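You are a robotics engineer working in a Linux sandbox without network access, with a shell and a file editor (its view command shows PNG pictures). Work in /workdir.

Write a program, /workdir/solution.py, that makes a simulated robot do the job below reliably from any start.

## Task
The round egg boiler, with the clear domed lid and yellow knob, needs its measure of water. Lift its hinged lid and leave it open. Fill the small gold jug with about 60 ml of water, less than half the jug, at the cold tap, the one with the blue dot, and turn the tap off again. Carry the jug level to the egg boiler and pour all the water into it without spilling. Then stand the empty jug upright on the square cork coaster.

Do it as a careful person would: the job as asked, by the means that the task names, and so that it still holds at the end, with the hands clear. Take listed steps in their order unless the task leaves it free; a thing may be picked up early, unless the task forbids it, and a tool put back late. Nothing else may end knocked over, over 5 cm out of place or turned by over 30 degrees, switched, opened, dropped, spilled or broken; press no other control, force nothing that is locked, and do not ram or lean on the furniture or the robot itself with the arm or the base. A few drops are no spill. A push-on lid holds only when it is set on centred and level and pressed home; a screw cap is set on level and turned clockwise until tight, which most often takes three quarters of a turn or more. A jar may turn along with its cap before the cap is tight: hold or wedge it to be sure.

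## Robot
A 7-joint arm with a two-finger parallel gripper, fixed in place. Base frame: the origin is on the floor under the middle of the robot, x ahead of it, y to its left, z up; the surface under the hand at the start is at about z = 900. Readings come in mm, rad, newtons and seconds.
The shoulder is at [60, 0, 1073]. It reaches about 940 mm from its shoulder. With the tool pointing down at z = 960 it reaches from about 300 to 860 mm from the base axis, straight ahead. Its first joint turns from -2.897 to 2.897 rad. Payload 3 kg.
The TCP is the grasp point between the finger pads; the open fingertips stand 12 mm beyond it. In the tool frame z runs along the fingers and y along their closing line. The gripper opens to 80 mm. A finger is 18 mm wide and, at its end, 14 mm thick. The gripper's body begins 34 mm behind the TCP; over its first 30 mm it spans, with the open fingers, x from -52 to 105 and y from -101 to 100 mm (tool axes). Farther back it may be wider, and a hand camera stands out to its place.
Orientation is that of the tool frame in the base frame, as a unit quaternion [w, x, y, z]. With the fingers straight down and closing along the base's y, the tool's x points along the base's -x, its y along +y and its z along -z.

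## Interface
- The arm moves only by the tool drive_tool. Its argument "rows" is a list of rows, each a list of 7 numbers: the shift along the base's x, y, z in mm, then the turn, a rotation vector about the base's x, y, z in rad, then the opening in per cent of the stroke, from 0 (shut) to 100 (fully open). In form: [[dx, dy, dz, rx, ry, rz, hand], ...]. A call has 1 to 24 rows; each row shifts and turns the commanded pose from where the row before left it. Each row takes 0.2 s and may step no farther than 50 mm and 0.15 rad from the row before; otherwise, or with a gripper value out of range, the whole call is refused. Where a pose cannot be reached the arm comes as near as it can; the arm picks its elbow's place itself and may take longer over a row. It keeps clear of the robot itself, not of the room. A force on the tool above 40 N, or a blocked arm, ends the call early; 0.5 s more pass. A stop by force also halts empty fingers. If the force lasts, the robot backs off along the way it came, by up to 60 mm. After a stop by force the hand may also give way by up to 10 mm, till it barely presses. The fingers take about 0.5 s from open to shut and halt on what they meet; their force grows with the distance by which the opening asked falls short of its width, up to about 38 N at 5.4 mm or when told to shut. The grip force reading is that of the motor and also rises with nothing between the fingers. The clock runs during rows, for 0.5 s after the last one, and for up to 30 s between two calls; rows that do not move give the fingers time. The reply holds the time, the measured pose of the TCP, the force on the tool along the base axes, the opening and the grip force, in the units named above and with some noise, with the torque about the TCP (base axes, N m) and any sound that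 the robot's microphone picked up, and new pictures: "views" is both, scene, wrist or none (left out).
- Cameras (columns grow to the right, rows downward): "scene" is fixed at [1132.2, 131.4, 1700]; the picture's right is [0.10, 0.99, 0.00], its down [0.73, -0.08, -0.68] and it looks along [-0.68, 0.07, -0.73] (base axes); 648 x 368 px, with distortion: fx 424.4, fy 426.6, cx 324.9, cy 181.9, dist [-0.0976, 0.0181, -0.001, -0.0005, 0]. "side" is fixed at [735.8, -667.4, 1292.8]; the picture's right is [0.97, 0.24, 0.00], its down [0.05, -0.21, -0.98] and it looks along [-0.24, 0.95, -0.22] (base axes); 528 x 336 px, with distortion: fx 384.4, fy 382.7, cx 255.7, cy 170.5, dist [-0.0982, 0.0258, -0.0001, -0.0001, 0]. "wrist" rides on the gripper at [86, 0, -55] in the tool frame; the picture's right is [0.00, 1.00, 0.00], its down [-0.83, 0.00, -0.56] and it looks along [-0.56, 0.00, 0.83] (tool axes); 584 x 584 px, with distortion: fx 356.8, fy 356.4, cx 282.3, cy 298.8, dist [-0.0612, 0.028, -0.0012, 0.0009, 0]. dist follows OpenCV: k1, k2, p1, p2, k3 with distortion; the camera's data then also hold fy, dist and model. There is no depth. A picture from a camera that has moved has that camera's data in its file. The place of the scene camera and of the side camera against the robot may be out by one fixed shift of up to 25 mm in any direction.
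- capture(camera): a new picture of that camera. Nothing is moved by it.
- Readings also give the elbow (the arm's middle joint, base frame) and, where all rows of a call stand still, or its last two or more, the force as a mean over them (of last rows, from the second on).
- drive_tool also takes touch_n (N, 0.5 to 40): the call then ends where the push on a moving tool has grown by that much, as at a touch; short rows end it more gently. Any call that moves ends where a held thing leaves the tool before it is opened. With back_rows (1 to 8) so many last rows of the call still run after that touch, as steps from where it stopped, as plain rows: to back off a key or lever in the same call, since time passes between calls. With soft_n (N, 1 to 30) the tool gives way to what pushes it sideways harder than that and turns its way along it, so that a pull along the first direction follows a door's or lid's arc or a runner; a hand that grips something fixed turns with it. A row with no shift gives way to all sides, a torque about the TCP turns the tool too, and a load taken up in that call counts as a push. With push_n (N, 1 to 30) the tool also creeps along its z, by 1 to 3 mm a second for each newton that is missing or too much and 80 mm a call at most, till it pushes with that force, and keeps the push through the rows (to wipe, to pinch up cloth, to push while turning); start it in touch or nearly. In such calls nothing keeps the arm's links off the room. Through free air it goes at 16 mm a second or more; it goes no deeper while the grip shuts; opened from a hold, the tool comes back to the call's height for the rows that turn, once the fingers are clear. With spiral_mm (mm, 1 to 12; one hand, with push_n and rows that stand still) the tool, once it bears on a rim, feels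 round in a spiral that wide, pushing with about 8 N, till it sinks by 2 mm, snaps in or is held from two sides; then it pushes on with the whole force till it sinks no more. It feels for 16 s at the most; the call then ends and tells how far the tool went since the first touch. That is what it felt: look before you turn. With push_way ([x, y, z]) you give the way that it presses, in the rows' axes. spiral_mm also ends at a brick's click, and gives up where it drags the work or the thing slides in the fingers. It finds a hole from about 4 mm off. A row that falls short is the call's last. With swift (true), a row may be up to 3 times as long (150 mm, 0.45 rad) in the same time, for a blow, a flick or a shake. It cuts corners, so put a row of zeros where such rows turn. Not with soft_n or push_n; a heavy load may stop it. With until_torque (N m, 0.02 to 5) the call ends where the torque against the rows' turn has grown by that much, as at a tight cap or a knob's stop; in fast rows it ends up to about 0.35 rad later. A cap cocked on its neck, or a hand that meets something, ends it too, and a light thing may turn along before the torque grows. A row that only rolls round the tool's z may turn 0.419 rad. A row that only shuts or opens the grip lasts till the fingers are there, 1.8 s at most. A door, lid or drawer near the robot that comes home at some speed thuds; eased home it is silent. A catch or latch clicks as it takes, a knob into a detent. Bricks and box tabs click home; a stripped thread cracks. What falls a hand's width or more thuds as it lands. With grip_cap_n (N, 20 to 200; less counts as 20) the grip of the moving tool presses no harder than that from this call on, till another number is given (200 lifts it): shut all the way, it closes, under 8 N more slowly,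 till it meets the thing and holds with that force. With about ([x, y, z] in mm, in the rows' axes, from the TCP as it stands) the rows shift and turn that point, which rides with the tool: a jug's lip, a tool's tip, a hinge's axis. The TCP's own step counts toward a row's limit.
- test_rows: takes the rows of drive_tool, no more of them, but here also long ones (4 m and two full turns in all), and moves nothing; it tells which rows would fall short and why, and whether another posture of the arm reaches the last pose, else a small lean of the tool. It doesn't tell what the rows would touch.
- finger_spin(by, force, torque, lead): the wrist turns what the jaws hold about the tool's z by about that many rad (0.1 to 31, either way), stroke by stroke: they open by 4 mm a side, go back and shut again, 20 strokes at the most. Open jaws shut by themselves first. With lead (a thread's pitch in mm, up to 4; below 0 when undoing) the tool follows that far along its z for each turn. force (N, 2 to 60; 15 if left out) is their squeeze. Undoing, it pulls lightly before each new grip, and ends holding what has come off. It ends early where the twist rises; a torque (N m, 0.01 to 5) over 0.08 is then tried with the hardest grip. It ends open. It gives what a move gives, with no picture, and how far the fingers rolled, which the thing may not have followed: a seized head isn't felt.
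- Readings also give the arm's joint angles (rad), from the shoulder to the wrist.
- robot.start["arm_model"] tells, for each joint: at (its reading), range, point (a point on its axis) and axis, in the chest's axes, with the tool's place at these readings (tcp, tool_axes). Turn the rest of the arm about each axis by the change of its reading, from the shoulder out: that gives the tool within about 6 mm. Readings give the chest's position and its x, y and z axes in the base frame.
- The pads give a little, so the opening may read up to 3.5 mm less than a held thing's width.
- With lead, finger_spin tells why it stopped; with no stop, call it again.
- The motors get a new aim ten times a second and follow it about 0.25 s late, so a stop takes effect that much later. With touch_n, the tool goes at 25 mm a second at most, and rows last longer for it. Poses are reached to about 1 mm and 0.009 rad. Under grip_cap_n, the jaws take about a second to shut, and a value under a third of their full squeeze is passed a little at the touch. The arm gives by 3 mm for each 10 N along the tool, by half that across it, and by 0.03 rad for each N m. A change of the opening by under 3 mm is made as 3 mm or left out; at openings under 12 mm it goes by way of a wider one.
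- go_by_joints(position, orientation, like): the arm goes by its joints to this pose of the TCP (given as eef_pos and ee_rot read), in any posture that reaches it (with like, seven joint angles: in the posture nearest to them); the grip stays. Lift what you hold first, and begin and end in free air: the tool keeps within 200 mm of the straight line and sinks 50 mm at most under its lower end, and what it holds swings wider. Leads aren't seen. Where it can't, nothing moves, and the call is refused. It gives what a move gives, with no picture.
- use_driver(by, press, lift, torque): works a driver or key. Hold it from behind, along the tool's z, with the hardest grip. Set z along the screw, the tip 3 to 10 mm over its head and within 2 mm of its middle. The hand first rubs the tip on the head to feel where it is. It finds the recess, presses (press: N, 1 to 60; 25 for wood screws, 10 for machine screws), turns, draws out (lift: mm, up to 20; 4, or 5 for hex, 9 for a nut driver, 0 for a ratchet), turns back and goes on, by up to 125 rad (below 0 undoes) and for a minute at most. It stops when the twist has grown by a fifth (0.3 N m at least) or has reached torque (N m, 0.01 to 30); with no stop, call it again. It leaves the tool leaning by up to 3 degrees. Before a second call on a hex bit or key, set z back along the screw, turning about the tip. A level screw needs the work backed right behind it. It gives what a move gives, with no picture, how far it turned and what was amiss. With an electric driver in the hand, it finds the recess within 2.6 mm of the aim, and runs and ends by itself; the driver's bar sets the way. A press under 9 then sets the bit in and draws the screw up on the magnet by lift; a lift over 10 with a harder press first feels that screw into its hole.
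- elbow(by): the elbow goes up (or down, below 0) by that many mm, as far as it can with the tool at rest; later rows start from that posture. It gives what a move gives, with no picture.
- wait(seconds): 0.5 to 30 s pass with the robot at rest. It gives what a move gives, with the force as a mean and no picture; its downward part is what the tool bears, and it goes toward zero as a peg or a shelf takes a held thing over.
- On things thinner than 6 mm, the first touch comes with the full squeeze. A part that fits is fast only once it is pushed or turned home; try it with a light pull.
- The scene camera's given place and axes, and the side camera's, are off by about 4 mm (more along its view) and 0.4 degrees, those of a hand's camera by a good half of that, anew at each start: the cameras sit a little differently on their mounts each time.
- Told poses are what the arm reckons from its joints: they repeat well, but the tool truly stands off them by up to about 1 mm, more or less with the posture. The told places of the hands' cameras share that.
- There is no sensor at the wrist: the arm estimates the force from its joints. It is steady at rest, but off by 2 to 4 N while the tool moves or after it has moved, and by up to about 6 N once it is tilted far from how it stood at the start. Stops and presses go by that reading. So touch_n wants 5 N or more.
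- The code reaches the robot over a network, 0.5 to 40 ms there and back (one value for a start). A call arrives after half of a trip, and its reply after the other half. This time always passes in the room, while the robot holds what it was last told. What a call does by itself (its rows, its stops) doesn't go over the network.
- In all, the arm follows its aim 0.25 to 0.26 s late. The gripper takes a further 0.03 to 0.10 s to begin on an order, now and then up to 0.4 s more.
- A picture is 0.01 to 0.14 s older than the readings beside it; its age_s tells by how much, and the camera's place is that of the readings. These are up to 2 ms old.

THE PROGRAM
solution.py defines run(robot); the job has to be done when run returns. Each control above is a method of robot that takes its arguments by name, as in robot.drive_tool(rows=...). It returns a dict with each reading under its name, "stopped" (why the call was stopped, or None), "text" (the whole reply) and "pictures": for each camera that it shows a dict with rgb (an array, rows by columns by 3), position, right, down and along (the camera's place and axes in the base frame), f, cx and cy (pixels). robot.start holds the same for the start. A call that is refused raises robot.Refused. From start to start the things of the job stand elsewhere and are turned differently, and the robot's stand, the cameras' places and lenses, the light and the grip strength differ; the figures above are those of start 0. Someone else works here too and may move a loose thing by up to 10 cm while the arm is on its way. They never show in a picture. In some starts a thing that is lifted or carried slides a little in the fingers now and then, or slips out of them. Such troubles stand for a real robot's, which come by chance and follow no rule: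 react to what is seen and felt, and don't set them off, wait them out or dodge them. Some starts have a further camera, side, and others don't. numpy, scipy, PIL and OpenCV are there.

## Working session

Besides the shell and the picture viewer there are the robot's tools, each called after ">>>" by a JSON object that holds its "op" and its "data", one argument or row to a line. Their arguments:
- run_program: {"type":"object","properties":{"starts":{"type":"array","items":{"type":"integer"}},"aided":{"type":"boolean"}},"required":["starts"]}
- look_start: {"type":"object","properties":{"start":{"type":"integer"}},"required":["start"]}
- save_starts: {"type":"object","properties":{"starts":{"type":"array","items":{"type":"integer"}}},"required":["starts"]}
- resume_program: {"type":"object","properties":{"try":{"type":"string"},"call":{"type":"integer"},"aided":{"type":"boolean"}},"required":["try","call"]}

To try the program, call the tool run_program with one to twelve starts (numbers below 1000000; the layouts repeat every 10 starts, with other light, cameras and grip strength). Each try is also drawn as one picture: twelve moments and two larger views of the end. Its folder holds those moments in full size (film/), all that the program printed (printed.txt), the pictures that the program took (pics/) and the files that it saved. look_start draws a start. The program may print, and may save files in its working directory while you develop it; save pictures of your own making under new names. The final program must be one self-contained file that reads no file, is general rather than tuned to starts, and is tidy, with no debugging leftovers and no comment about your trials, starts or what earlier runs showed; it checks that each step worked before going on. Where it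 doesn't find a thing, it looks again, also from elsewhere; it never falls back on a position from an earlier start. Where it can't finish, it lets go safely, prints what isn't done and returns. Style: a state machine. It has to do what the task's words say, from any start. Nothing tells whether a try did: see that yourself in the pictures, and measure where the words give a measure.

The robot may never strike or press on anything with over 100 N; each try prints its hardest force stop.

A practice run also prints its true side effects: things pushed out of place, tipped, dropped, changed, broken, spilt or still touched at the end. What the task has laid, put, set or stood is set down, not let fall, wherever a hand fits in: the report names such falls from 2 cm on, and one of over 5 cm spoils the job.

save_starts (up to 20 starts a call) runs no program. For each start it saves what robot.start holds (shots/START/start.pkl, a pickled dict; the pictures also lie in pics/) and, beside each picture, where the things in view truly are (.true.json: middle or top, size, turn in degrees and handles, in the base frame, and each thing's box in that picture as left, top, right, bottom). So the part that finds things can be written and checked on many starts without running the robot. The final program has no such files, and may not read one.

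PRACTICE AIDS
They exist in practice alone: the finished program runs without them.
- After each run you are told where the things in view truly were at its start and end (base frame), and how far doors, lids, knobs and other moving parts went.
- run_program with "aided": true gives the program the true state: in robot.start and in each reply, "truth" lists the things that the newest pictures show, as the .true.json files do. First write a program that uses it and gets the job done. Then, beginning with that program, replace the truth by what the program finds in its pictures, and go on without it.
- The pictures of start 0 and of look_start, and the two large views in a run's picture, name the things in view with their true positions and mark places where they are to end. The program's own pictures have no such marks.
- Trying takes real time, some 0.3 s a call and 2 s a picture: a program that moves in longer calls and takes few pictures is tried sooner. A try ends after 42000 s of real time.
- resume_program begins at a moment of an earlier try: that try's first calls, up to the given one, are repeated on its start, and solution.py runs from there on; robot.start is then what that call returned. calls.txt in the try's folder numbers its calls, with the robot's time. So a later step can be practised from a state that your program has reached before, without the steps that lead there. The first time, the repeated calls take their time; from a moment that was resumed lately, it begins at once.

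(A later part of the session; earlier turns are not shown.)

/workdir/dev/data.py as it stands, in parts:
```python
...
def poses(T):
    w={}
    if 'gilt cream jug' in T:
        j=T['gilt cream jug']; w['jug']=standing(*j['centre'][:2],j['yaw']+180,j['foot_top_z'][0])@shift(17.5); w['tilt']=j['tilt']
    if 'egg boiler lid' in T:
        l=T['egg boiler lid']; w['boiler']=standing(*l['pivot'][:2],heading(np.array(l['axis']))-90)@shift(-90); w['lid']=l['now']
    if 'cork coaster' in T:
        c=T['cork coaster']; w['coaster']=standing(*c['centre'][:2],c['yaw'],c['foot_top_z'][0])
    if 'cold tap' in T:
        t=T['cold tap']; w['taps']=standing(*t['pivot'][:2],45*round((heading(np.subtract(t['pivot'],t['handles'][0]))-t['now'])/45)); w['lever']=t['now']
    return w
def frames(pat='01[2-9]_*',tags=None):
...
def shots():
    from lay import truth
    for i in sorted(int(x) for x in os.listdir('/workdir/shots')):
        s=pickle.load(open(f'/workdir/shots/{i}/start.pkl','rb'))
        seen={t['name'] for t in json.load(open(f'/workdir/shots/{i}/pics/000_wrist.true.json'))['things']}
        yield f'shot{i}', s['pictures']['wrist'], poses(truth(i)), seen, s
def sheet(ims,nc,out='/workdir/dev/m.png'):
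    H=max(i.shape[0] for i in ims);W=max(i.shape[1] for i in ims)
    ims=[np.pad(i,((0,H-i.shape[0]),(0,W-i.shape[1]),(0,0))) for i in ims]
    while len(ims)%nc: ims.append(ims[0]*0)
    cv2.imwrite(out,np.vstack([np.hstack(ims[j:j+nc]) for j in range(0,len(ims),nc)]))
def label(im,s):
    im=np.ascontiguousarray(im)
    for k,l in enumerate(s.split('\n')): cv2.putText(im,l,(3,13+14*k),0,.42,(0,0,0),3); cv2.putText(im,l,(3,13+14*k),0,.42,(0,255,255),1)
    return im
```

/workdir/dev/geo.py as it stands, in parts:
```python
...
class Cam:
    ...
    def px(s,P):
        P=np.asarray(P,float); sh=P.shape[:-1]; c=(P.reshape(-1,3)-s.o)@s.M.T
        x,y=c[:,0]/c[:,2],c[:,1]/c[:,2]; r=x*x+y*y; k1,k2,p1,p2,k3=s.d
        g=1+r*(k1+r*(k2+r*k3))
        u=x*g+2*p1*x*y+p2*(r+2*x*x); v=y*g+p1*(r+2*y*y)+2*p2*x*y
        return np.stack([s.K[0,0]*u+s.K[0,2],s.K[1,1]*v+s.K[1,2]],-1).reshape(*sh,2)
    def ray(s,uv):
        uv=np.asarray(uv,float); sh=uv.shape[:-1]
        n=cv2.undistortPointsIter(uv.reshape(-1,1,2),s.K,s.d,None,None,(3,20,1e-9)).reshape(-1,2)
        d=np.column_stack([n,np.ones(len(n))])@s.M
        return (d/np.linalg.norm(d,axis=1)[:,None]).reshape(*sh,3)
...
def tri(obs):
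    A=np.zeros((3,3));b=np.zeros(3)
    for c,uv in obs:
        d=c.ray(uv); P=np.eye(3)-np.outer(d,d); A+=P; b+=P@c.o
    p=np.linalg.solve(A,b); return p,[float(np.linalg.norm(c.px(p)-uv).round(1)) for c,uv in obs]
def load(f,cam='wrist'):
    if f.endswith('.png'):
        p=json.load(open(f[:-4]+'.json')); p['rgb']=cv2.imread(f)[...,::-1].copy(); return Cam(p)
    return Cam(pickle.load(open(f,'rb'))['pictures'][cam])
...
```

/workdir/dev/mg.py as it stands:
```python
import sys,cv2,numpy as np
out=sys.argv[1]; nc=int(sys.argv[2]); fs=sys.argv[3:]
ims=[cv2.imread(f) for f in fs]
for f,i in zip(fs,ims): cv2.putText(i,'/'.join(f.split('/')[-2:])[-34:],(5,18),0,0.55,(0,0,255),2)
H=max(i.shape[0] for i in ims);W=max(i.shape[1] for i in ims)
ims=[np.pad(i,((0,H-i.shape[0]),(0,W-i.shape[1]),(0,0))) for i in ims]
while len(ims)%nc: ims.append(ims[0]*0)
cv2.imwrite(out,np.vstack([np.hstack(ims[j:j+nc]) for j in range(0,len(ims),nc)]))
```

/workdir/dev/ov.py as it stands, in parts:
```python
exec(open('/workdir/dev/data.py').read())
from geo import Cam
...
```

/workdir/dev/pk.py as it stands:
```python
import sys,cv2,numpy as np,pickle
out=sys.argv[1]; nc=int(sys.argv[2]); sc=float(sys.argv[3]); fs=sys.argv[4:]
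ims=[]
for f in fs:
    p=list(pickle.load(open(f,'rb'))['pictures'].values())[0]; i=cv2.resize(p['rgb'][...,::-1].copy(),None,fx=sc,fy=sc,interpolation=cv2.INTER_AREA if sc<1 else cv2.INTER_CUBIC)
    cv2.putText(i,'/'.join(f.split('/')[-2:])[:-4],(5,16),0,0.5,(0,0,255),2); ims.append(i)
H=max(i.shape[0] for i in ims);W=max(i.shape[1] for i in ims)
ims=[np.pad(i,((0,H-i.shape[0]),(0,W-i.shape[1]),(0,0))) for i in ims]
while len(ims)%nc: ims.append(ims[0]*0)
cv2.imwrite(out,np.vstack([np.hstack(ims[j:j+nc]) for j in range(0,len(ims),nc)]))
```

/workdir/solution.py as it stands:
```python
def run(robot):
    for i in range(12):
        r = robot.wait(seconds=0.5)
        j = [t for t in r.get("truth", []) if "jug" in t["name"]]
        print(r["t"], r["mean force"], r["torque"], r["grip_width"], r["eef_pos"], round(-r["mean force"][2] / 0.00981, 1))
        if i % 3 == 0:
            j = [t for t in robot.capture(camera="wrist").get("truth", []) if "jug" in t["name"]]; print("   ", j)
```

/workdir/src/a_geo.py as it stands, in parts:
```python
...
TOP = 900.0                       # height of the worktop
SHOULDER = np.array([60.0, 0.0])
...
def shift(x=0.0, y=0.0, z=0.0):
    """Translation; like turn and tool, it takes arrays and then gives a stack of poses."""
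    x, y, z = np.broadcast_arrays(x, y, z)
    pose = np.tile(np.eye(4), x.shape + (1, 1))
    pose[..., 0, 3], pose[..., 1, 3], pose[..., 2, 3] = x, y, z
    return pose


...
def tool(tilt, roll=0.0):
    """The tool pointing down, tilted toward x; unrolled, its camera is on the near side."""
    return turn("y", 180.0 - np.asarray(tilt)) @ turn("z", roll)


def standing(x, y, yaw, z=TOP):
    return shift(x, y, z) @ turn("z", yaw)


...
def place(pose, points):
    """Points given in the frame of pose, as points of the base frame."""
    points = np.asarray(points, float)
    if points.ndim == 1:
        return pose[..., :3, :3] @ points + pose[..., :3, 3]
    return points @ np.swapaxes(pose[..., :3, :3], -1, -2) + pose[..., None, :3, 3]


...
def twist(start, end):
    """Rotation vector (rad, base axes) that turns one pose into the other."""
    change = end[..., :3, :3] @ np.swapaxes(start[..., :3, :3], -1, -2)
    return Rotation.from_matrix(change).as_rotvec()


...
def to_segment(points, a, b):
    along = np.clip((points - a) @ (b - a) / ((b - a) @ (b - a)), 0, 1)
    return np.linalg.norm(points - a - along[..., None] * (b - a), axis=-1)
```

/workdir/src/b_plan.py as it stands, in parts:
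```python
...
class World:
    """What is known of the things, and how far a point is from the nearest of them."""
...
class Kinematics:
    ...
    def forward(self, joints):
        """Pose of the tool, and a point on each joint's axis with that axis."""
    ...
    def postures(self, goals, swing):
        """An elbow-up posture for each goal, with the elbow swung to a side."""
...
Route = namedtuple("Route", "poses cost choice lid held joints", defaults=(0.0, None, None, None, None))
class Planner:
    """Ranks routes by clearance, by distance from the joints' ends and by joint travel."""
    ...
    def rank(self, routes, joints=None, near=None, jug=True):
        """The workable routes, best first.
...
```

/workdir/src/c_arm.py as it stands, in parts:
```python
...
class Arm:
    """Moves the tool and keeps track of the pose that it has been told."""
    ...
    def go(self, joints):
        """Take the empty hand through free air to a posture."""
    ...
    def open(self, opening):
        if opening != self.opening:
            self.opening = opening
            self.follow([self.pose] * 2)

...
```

View /workdir/dev/m.png

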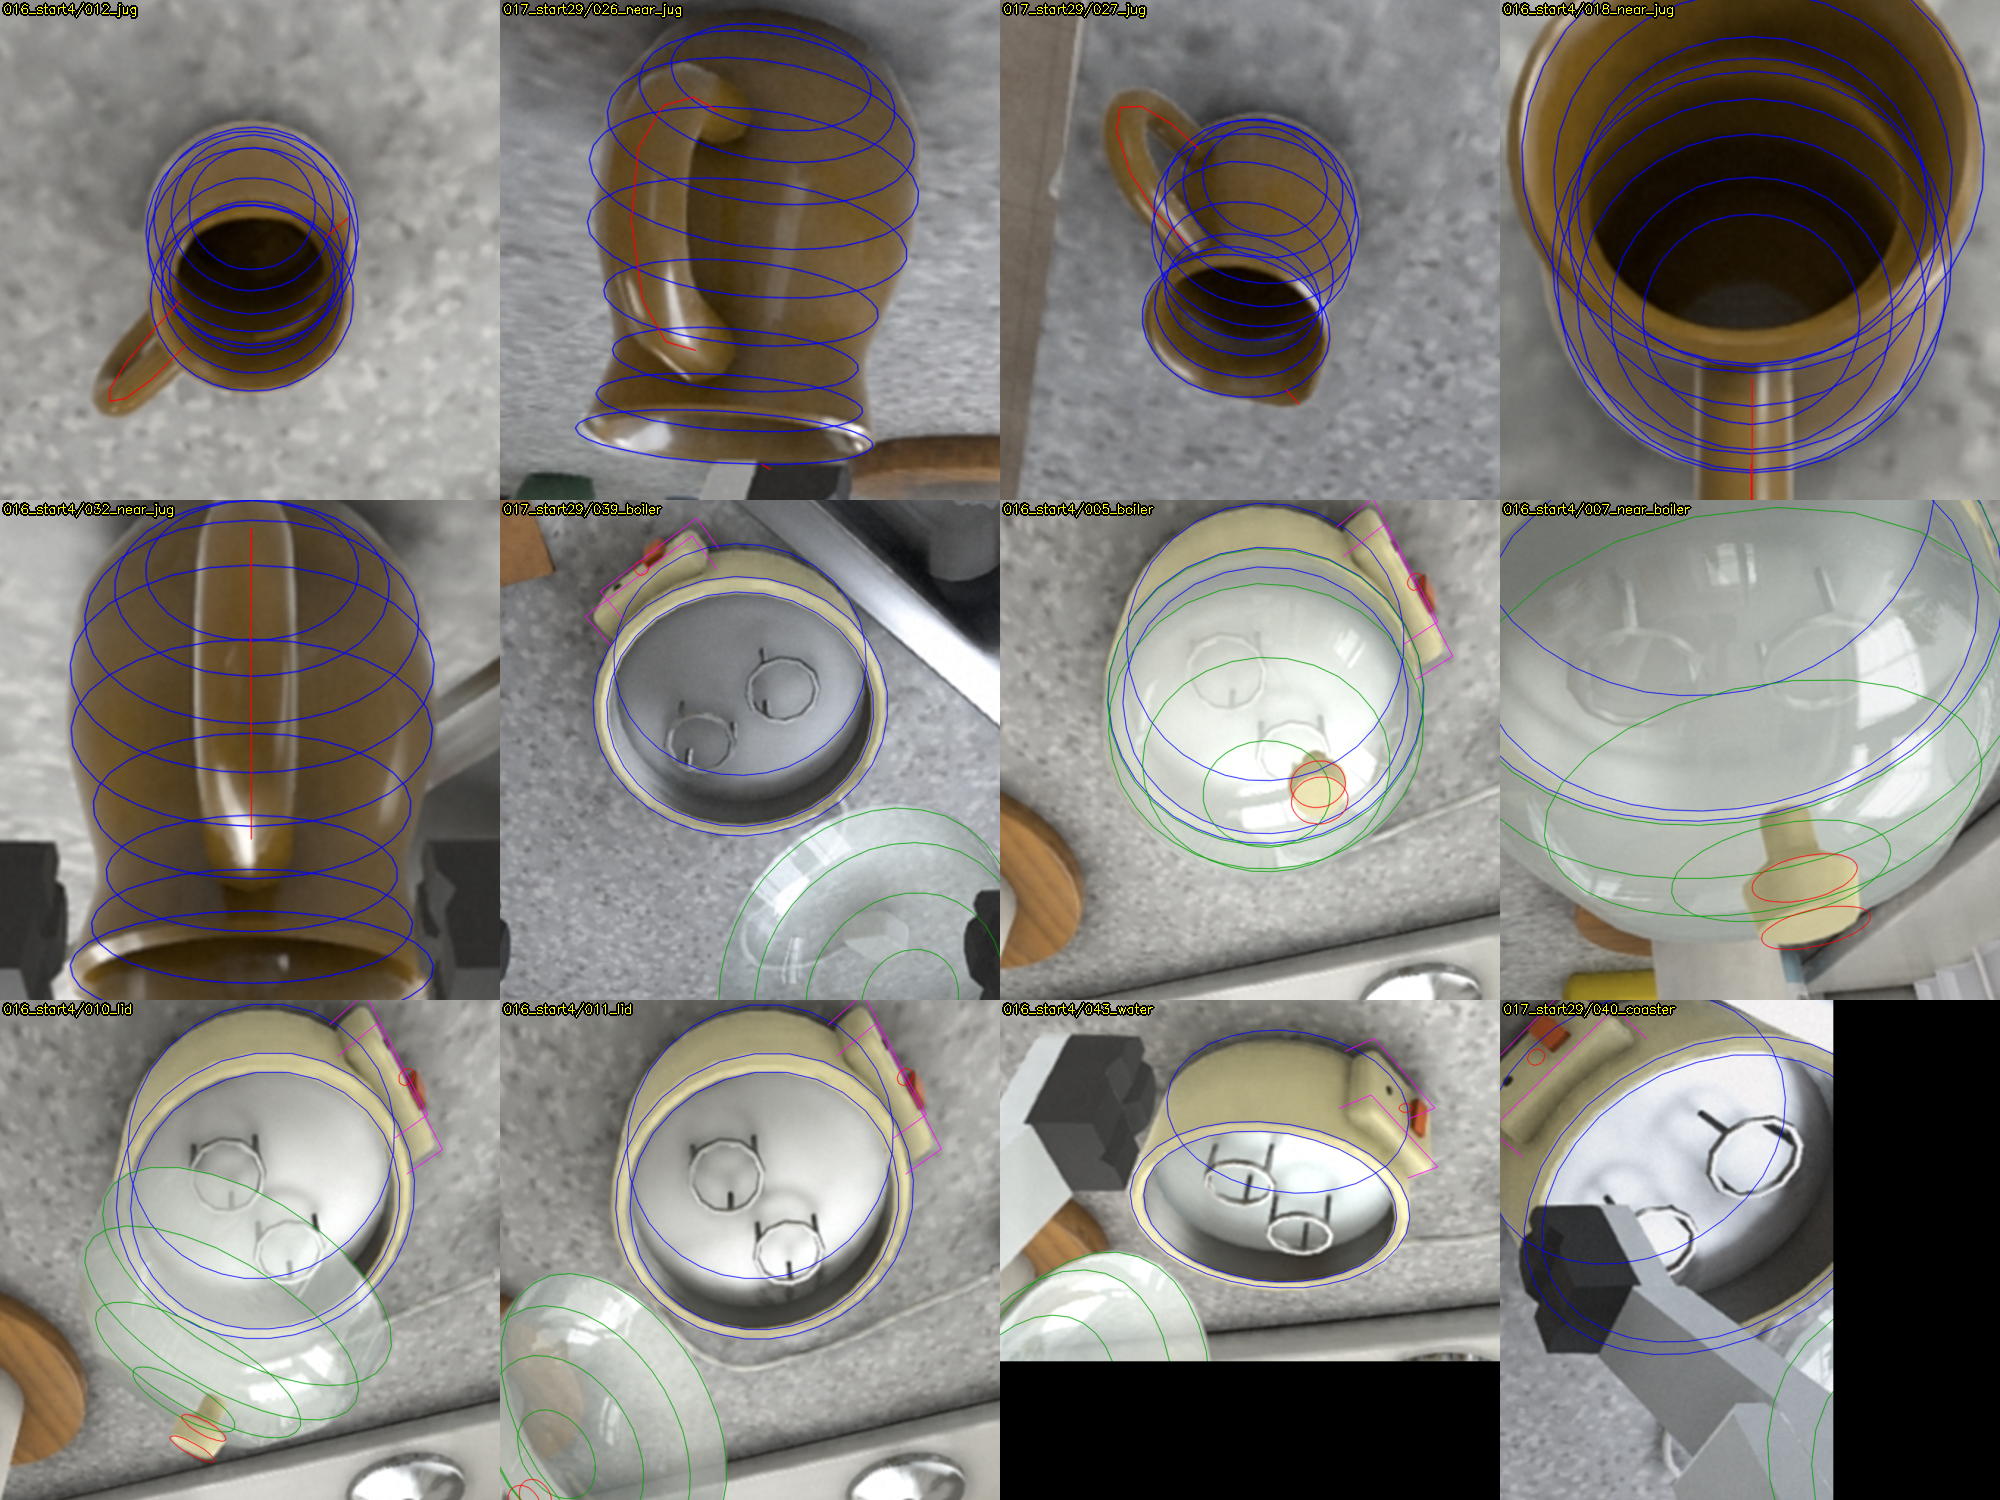

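```bash
cd /workdir; cat > dev/col.py <<'E'
exec(open('/workdir/dev/data.py').read())
from geo import Cam
import itertools
def ring(r,z,x=0,n=24):
    a=np.linspace(0,2*np.pi,n,endpoint=False); return np.c_[x+r*np.cos(a),r*np.sin(a),np.full(n,z)]
def balance(rgb):
    s=rgb[::4,::4].reshape(-1,3).astype(float); s=s[(s.min(1)>60)&(s.max(1)<240)]
    c=np.log(s[:,[0,2]]/s[:,[1]]); m=np.zeros(2)
    for w in (.12,.08,.05,.05):
        k=np.exp(-((c-m)**2).sum(1)/(2*w*w)); m=k@c/k.sum()
    return np.exp([-m[0],0,-m[1]]),np.median(s.mean(1))
def hull(c,P,shape):
    m=np.zeros(shape,np.uint8)
    if ((P-c.o)@c.M[2]/np.linalg.norm(P-c.o,axis=1)).min()<.6: return m
    cv2.fillConvexPoly(m,cv2.convexHull(np.int32(c.px(P))),1); return m
D={k:[] for k in ('jug','coaster','cream','knob','all')}; G=[]
for n,p,w,seen,r in itertools.chain(frames(),shots()):
    if r.get('grip') is not None: continue
    c=Cam(p); g,med=balance(c.rgb); G.append((n,g,med)); im=cv2.GaussianBlur(c.rgb.astype(np.float32),(0,0),.8)*g; sh=im.shape[:2]
    free=np.ones(sh,np.uint8); free[385:]=0
    er=lambda m,k=5: cv2.erode(m,np.ones((k,k),np.uint8))&free
    jm=np.zeros(sh,np.uint8)
    if 'gilt cream jug' in seen and w['tilt']==0:
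        jm=hull(c,place(w['jug'],np.vstack([ring(33,15),ring(33,40),ring(22,66)])),sh); mouth=hull(c,place(w['jug'],ring(27,84)),sh)
        D['jug'].append((n,im[er(jm&~mouth)>0],med))
        jm=hull(c,place(w['jug'],np.vstack([ring(40,0),ring(40,86),ring(40,60,-35)])),sh)
    if 'cork coaster' in seen:
        m=hull(c,place(w['coaster'],np.array([(a,b,5) for a in (-43,43) for b in (-43,43)],float)),sh); D['coaster'].append((n,im[er(m&~jm)>0],med))
    if 'egg boiler' in seen and 'boiler' in w and w['lid']<5:
        m=hull(c,place(w['boiler'],np.vstack([ring(83,12),ring(83,66)])),sh)&~hull(c,place(w['boiler'],np.vstack([ring(87,72),ring(70,125)])),sh); D['cream'].append((n,im[er(m&~jm)>0],med))
        m=hull(c,place(w['boiler'],np.vstack([ring(10,154,-28),ring(10,163,-28)])),sh); D['knob'].append((n,im[er(m,3)>0],med))
    D['all'].append((n,im[::9,::9].reshape(-1,3),med))
g=np.array([x[1] for x in G]); print('gain',g.min(0),g.max(0),'median level',np.percentile([x[2] for x in G],[0,5,50,95,100]))
pickle.dump(D,open('/tmp/col.pkl','wb'))
W=700; plot=np.full((W,2*W,3),255,np.uint8)
def feat(a,med):
    mx=a.max(1)+1; return (a[:,0]-a[:,1])/mx,(np.minimum(a[:,0],a[:,1])-a[:,2])/mx,mx/med
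for k,col in (('all',(200,200,200)),('jug',(0,0,200)),('coaster',(200,0,0)),('cream',(0,160,0)),('knob',(0,160,200))):
    M=[]
    for n,a,med in D[k]:
        if len(a)<15: continue
        red,yel,v=feat(a,med); M.append([np.median(red),np.median(yel),np.median(v)])
        i=np.random.permutation(len(a))[:400 if k=='all' else 40]
        plot[np.clip(np.int32((.9-yel[i])*W),0,W-1),np.clip(np.int32((red[i]+.2)*W),0,W-1)]=col
        plot[np.clip(np.int32((2-v[i])*W/2),0,W-1),W+np.clip(np.int32((yel[i]+.1)*W),0,W-1)]=col
    print(k,len(M),'\n',np.percentile(M,[0,5,50,95,100],axis=0).T)
for t in np.arange(-.2,.8,.1): cv2.putText(plot,'%.1f'%t,(int((t+.2)*W),W-4),0,.4,(0,0,0)); cv2.putText(plot,'%.1f'%(t+.1),(2,int((.8-t)*W)),0,.4,(0,0,0)); cv2.putText(plot,'%.1f'%(t+.1),(W+int((t+.2)*W),W-4),0,.4,(0,0,0))
cv2.imwrite('/workdir/dev/m.png',plot)
E
python3 dev/col.py
```

```text
gain [0.93 1.   0.95] [1.1  1.   1.11] median level [105.67 123.67 149.   176.7  197.67]
all 379 
 [[-0.   -0.    0.    0.02  0.04]
 [-0.01 -0.01 -0.    0.02  0.04]
 [ 0.75  0.94  1.01  1.05  1.07]]
jug 216 
 [[0.09 0.16 0.19 0.21 0.24]
 [0.1  0.22 0.29 0.33 0.39]
 [0.54 0.58 0.7  0.77 0.85]]
coaster 145 
 [[0.21 0.25 0.26 0.27 0.29]
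 [0.23 0.25 0.25 0.26 0.35]
 [0.53 0.76 0.98 1.06 1.22]]
cream 107 
 [[0.03 0.03 0.04 0.07 0.08]
 [0.19 0.2  0.22 0.26 0.27]
 [0.8  0.88 1.01 1.12 1.17]]
knob 79 
 [[0.01 0.02 0.03 0.05 0.06]
 [0.13 0.15 0.19 0.21 0.23]
 [1.   1.05 1.31 1.5  1.63]]
```

View /workdir/dev/m.png

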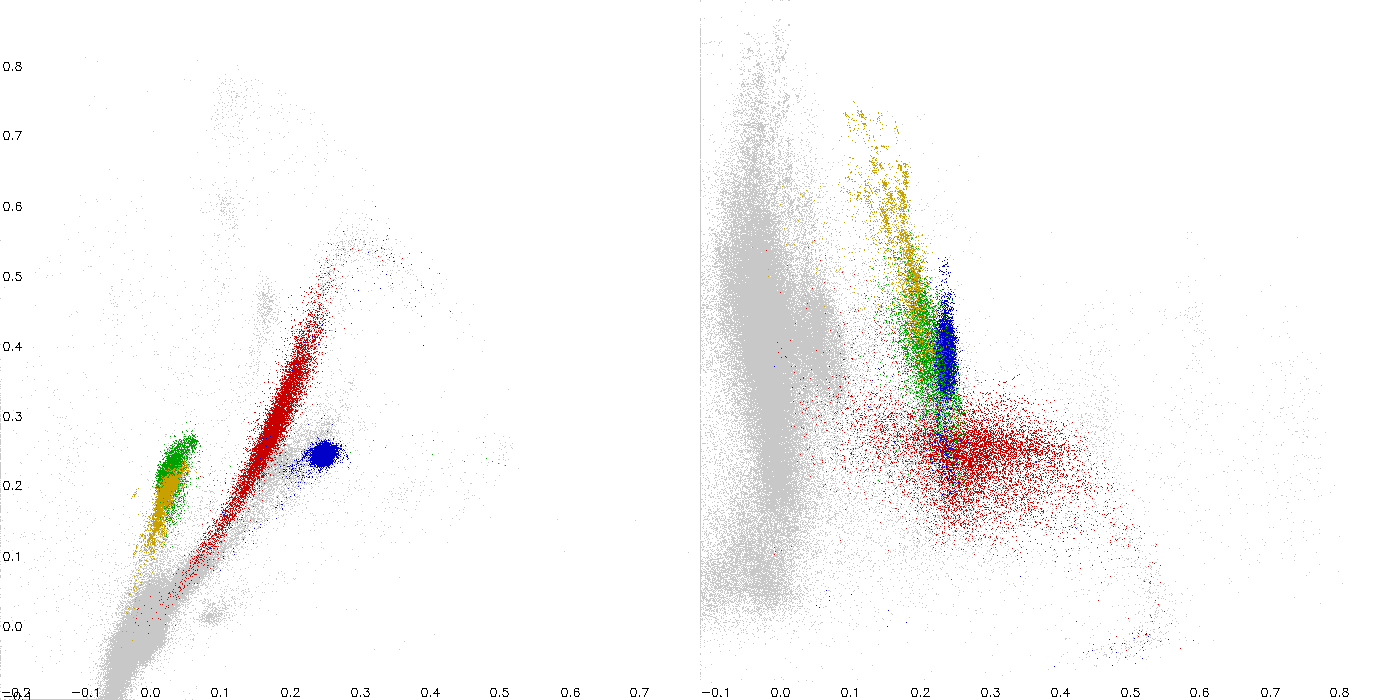

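```bash
cd /workdir; python3 dev/mg.py dev/m.png 3 $(ls shots/*/pics/000_side.png | head -12)
```

```text
(no output)
```

View /workdir/dev/m.png

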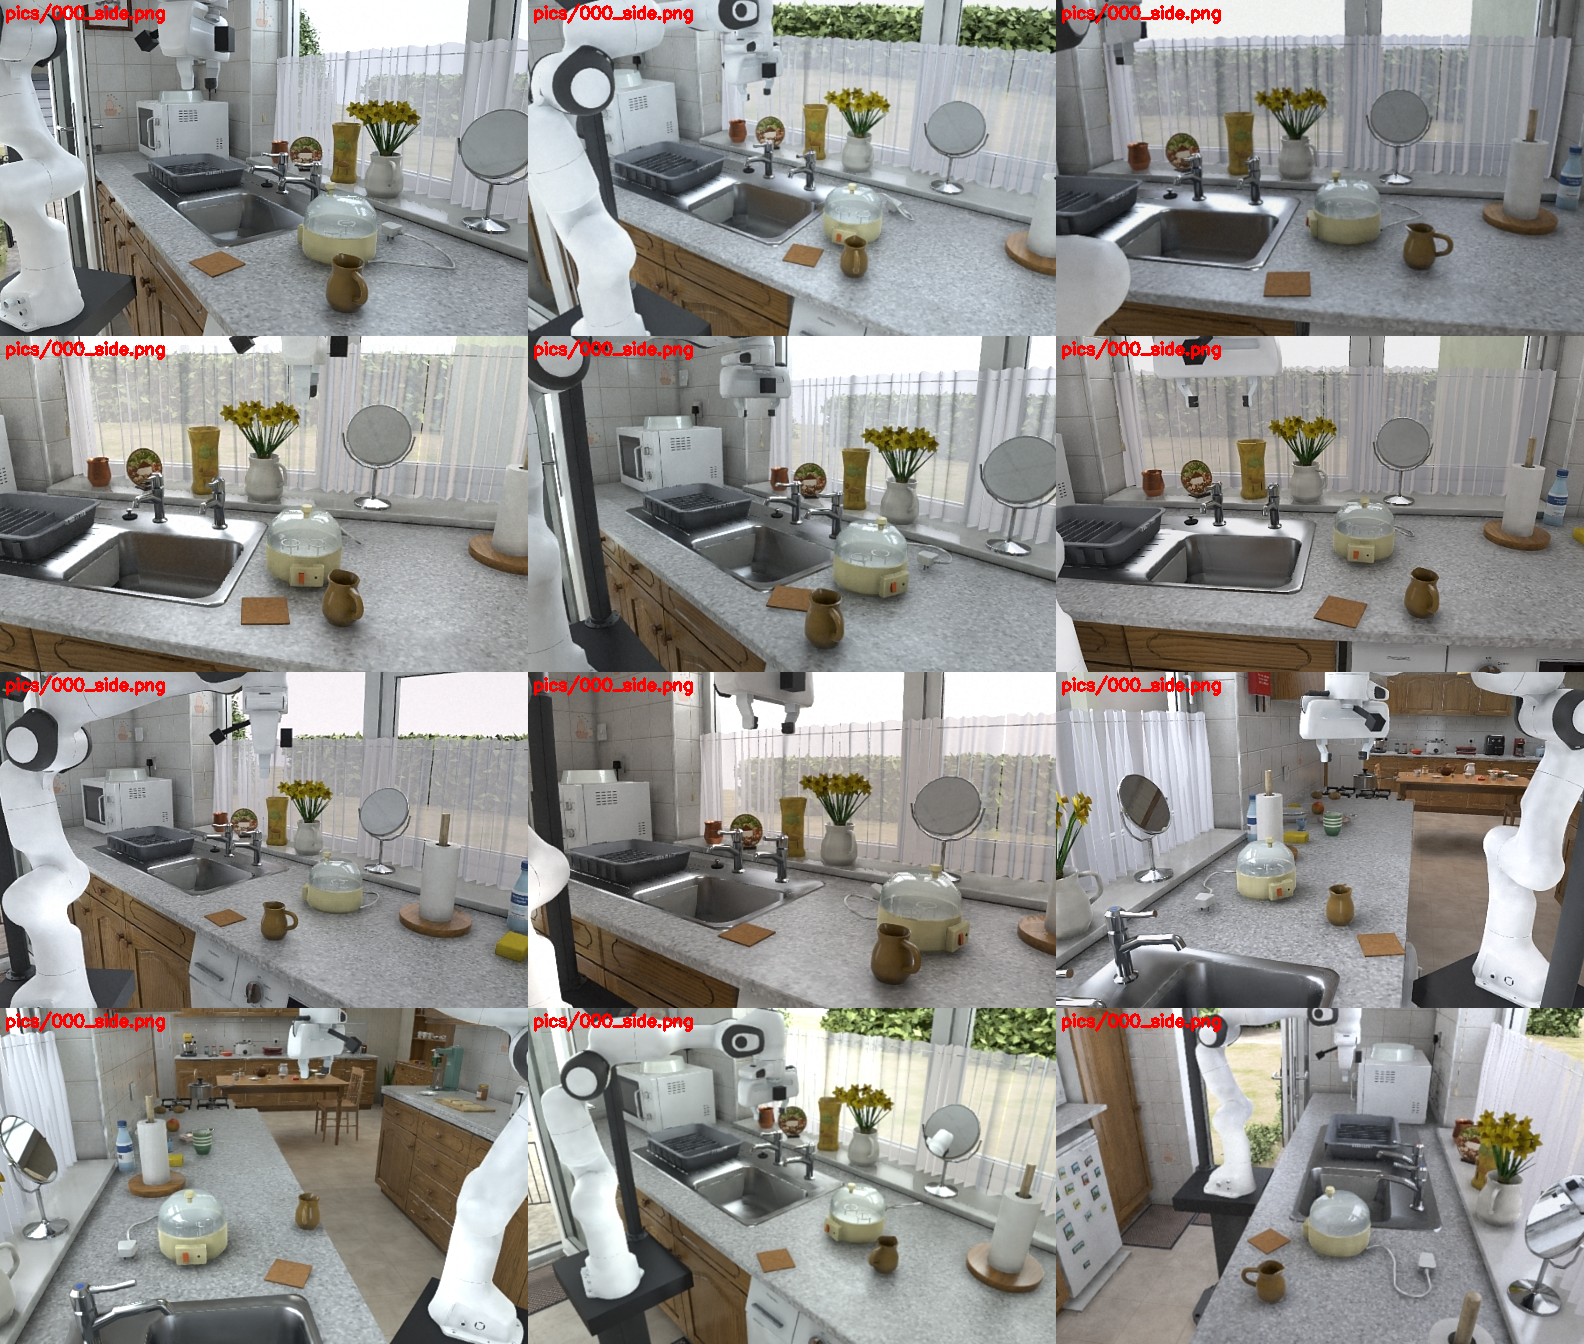

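```bash
cd /workdir; cat > dev/e11.py <<'E'
import pickle
np.set_printoptions(precision=2, suppress=True, linewidth=200)
def run(robot):
    w=World(); P=Planner(robot.start,w); arm=Arm(robot,P)
    for h in (1250,1300,1350):
        for r in (380,430,480):
            line=''
            for b in range(-120,136,15):
                pose=standing(*SHOULDER,b)@shift(r,0,h-TOP)@tool(8)
                seq=[standing(*SHOULDER,x)@shift(r,0,h-TOP)@tool(8) for x in np.linspace(0,b,6)]
                rows=[];last=arm.pose
                for q in seq:
                    rows.append(np.r_[q[:3,3]-last[:3,3],twist(last,q),100].tolist()); last=q
                if b<15 and b%60: continue
                t=robot.test_rows(rows=rows)['text']
                line+=' %d:%s'%(b,'ok' if 'every row' in t else 'BODY' if 'body' in t else 'x')
            print(h,r,line)
    for k,(x,y,z,yaw) in enumerate(((430,-150,1330,-30),(470,60,1330,-10))):
        rs=P.rank([Route([standing(x,y,yaw,z)@tool(t,ro)],abs(t+70)/20) for t in (-70,-60,-50,-40) for ro in (180,)])
        arm.go(rs[0].joints); print(arm.joints); pickle.dump(robot.capture(camera='wrist'),open(f'{k:03d}_m.pkl','wb'))
E
cat src/a_geo.py src/b_plan.py src/c_arm.py dev/e11.py > solution.py
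```

```text
(no output)
```

>>> {"op": "run_program", "data": {
  "starts": [27],
  "aided": true
}}

```text
start 27: the program ran to its end; ended at 10 s after 114 calls; force stops 0; side effects: none; picture: runs/019_start27/film.png
truly, at the start (base frame, mm): egg boiler lid middle [640.0, 354.0, 1014.0], turned to -0.0 degrees (shut 0.0, open 95.0); gilt cream jug middle [469.0, 94.0, 943.0], turned 113.0 degrees; egg boiler middle [637.0, 357.0, 935.0], turned -137.0 degrees; cork coaster middle [385.0, 302.0, 902.0], turned 17.0 degrees
truly, at the end (base frame, mm): egg boiler lid middle [640.0, 354.0, 1014.0], turned to -0.0 degrees (shut 0.0, open 95.0); gilt cream jug middle [469.0, 94.0, 943.0], turned 113.0 degrees; egg boiler middle [637.0, 357.0, 935.0], turned -137.0 degrees; cork coaster middle [385.0, 302.0, 902.0], turned 17.0 degrees
truly, parts that move: egg boiler lid turns from 0 (shut) to 95 (open) degrees: -0 at the start, -0 to -0 on the way, -0 at the end; egg boiler switch turns from 0 (shut) to 18 (open) degrees: 0 at the start, 0 to 0 on the way, 0 at the end
1250 380  -120:ok -60:ok 0:ok 15:ok 30:ok 45:ok 60:ok 75:ok 90:ok 105:ok 120:BODY 135:BODY
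1250 430  -120:ok -60:ok 0:ok 15:ok 30:ok 45:ok 60:ok 75:ok 90:ok 105:ok 120:BODY 135:BODY
1250 480  -120:ok -60:ok 0:ok 15:ok 30:ok 45:ok 60:ok 75:ok 90:ok 105:ok 120:ok 135:BODY
1300 380  -120:ok -60:ok 0:ok 15:ok 30:ok 45:ok 60:ok 75:ok 90:ok 105:ok 120:BODY 135:BODY
1300 430  -120:ok -60:ok 0:ok 15:ok 30:ok 45:ok 60:ok 75:ok 90:ok 105:ok 120:BODY 135:BODY
1300 480  -120:ok -60:ok 0:ok 15:ok 30:ok 45:ok 60:ok 75:ok 90:ok 105:ok 120:BODY 135:BODY
1350 380  -120:ok -60:ok 0:ok 15:ok 30:ok 45:ok 60:ok 75:ok 90:ok 105:BODY 120:BODY 135:BODY
1350 430  -120:ok -60:ok 0:ok 15:ok 30:ok 45:ok 60:ok 75:ok 90:ok 105:BODY 120:BODY 135:BODY
1350 480  -120:ok -60:ok 0:ok 15:ok 30:ok 45:ok 60:ok 75:ok 90:ok 105:BODY 120:BODY 135:BODY
[-1.04  0.38  0.79  1.09  0.19  2.77 -2.62]
[-0.56  0.48  0.78  1.09  0.53  2.78 -2.2 ]
```

```bash
cd /workdir; python3 dev/pk.py dev/m.png 2 1.4 runs/019_start27/00*.pkl
```

```text
(no output)
```

View /workdir/dev/m.png

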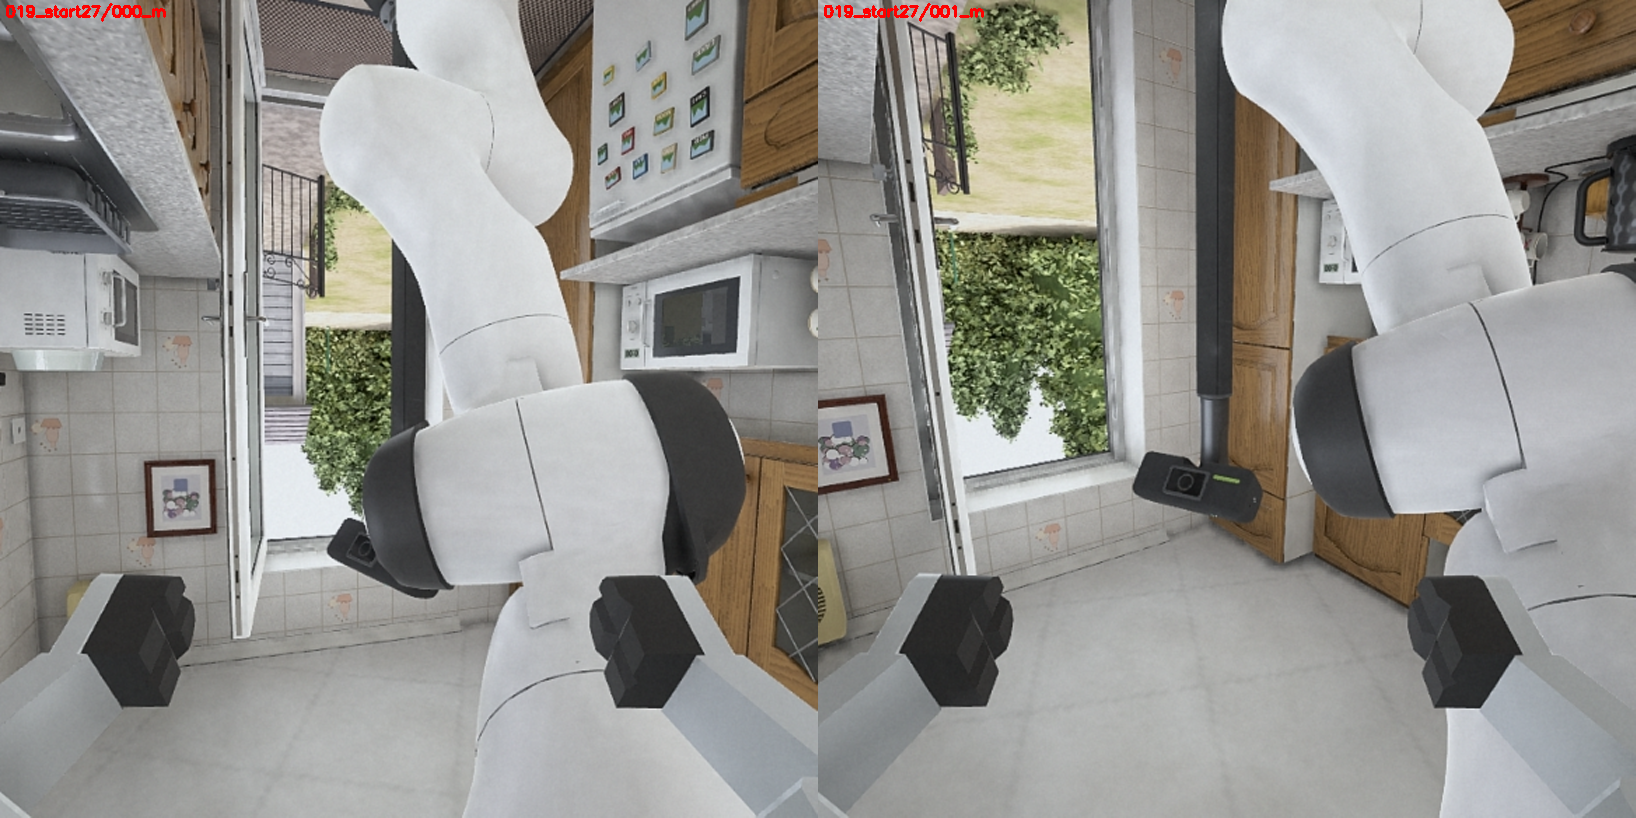

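```bash
cd /workdir; cat > dev/tm.py <<'E'
exec(open('/workdir/dev/data.py').read())
from geo import *
a=load('runs/019_start27/000_m.pkl'); b=load('runs/019_start27/001_m.pkl')
print(tri([(a,np.array((362,549))/1.4),(b,np.array((1186-818,483))/1.4)]), tri([(a,np.array((328,552))/1.4),(b,np.array((1133-818,490))/1.4)]))
for uv in ((1215-818,395),(1215-818,465)):
    d=b.ray(np.array(uv)/1.4); t=(-172-b.o[0])/d[0]; print(b.o+t*d)
st=pickle.load(open('/workdir/shots/7/start.pkl','rb')); w=World(); P=Planner(st,w)
def d(q):
    _,pts,_=P.model.forward(q[None]); pts=pts[0]
    s=np.linspace(0,1,11)[:,None]; fore=pts[3]+(pts[4]-pts[3])*s
    m=to_segment(fore,np.array([-172,160,700.]),np.array([-172,160,1600.])); h=np.linalg.norm(fore-[-150,160,1630],axis=1)
    return 'elbow %d fore %d(%.1f) head %d(%.1f)'%(m[0],m.min(),m.argmin()/10,h.min(),h.argmin()/10)
for h in (1250,1300,1350):
  for r in (380,480):
    for bb in (90,105,120):
        q=P.model.postures((standing(*SHOULDER,bb)@shift(r,0,h-TOP)@tool(8))[None],0)[0]; print(h,r,bb,d(q))
for bb in (35,75,106,115):
    for sw in (-.8,0,.8):
        q=P.model.postures((standing(*SHOULDER,bb)@shift(430,0,420)@tool(8))[None],sw)[0]; print(bb,sw,q,d(q))
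    print('chosen',P.rank([Route([standing(*SHOULDER,bb)@shift(430,0,420)@tool(8)])],near=np.array(st['joint angles']))[0].joints)
E
python3 dev/tm.py
```

```text
(array([ -71.87,  194.2 , 1522.49]), [0.3, 0.4]) (array([-107.66,  283.39, 1554.05]), [0.2, 0.3])
[-172.    171.78 1418.69]
[-172.    171.38 1529.38]
1250 380 90 elbow 365 fore 232(0.7) head 291(0.8)
1250 380 105 elbow 383 fore 182(0.9) head 252(0.9)
1250 380 120 elbow 396 fore 121(1.0) head 214(1.0)
1250 480 90 elbow 297 fore 232(0.5) head 296(0.5)
1250 480 105 elbow 302 fore 182(0.6) head 260(0.7)
1250 480 120 elbow 305 fore 121(0.7) head 224(0.7)
1300 380 90 elbow 357 fore 232(0.7) head 265(0.8)
1300 380 105 elbow 374 fore 183(0.9) head 218(1.0)
1300 380 120 elbow 386 fore 121(1.0) head 172(1.0)
1300 480 90 elbow 292 fore 232(0.5) head 277(0.6)
1300 480 105 elbow 295 fore 182(0.6) head 234(0.7)
1300 480 120 elbow 297 fore 120(0.7) head 191(0.8)
1350 380 90 elbow 345 fore 232(0.7) head 243(0.8)
1350 380 105 elbow 360 fore 183(0.9) head 191(1.0)
1350 380 120 elbow 370 fore 121(1.0) head 135(1.0)
1350 480 90 elbow 282 fore 232(0.4) head 261(0.6)
1350 480 105 elbow 283 fore 182(0.6) head 212(0.7)
1350 480 120 elbow 283 fore 120(0.7) head 161(0.8)
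35 -0.8 [-0.35 -0.61  0.63  1.9   0.4   1.62 -0.35] elbow 148 fore 148(0.0) head 290(0.1)
35 0 [ 0.61 -0.44  0.    1.92  0.    1.53  0.  ] elbow 267 fore 267(0.0) head 341(0.1)
35 0.8 [ 1.58 -0.61 -0.63  1.9  -0.4   1.62  0.35] elbow 401 fore 399(0.1) head 440(0.4)
chosen [ 0.61 -0.44  0.    1.92  0.    1.53  0.  ]
75 -0.8 [ 0.34 -0.61  0.63  1.9   0.4   1.62 -0.35] elbow 184 fore 164(0.2) head 252(0.5)
75 0 [ 1.31 -0.44  0.    1.92  0.    1.53  0.  ] elbow 307 fore 265(0.4) head 301(0.6)
75 0.8 [ 2.27 -0.61 -0.63  1.9  -0.4   1.62  0.35] elbow 416 fore 346(0.6) head 360(0.8)
chosen [ 0.34 -0.61  0.63  1.9   0.4   1.62 -0.35]
106 -0.8 [ 0.89 -0.61  0.63  1.9   0.4   1.62 -0.35] elbow 254 fore 114(0.6) head 184(0.8)
106 0 [ 1.85 -0.44 -0.    1.92  0.    1.53  0.  ] elbow 330 fore 179(0.7) head 213(0.8)
106 0.8 [ 2.81 -0.61 -0.63  1.9  -0.4   1.62  0.35] elbow 398 fore 229(0.9) head 246(1.0)
chosen [ 0.89 -0.61  0.63  1.9   0.4   1.62 -0.35]
115 -0.8 [ 1.04 -0.61  0.63  1.9   0.4   1.62 -0.35] elbow 275 fore 86(0.7) head 162(0.9)
115 0 [ 2.01 -0.44 -0.    1.92  0.    1.53 -0.  ] elbow 335 fore 142(0.8) head 183(0.9)
115 0.8 [ 2.86 -0.57 -0.58  1.9  -0.34  1.59  0.3 ] elbow 381 fore 181(0.9) head 207(1.0)
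chosen [ 1.04 -0.61  0.63  1.9   0.4   1.62 -0.35]
```

```bash
cd /workdir; cat > dev/tw.py <<'E'
exec(open('/workdir/dev/data.py').read())
from geo import Cam
ims=[]
for n,p,w,seen,r in frames(tags=('water',)):
    c=Cam(p); u,v=np.int32(c.px(place(w['jug'],(0,0,70)))); im=np.pad(c.rgb[...,::-1],((99,99),(99,99),(0,0)))[v+99-75:v+99+75,u+99-75:u+99+75]
    d=c.o-place(w['jug'],(0,0,60)); ims.append(label(cv2.resize(im,(300,300),interpolation=cv2.INTER_CUBIC),n+'\nd%d s%d'%(np.linalg.norm(d),np.degrees(np.arccos(d[2]/np.linalg.norm(d))))))
sheet(ims,6,'/workdir/dev/m.png')
TAPS={0:(648,506,45),1:(100,816,90),2:(100,816,90),3:(766,-250,0),4:(507,790,45),5:(50,766,90),6:(295,861,45),7:(507,790,45),8:(150,766,90),9:(766,-350,0)}
ims=[]
import itertools
for n,p,w,seen,r in itertools.chain(frames(tags=('survey','taps')),shots()):
    L=int(n.split('start')[1].split('/')[0] if 'start' in n else n[4:])%10; T=standing(*TAPS[L]); c=Cam(p); row=[]
    for P in (place(T,(0,0,153)),place(T,(6,190,153))):
        if (P-c.o)@c.M[2]<100: continue
        u,v=np.int32(c.px(P))
        if 5<u<580 and 5<v<580: row.append(cv2.resize(np.pad(c.rgb[...,::-1],((99,99),(99,99),(0,0)))[v+99-16:v+99+16,u+99-16:u+99+16],(96,96),interpolation=cv2.INTER_CUBIC))
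    if len(row)==2: ims.append(label(np.vstack([np.zeros((16,192,3),np.uint8),np.hstack(row)]),n[4:]))
sheet(ims,9,'/workdir/dev/m2.png')
E
python3 dev/tw.py
```

```text
(no output)
```

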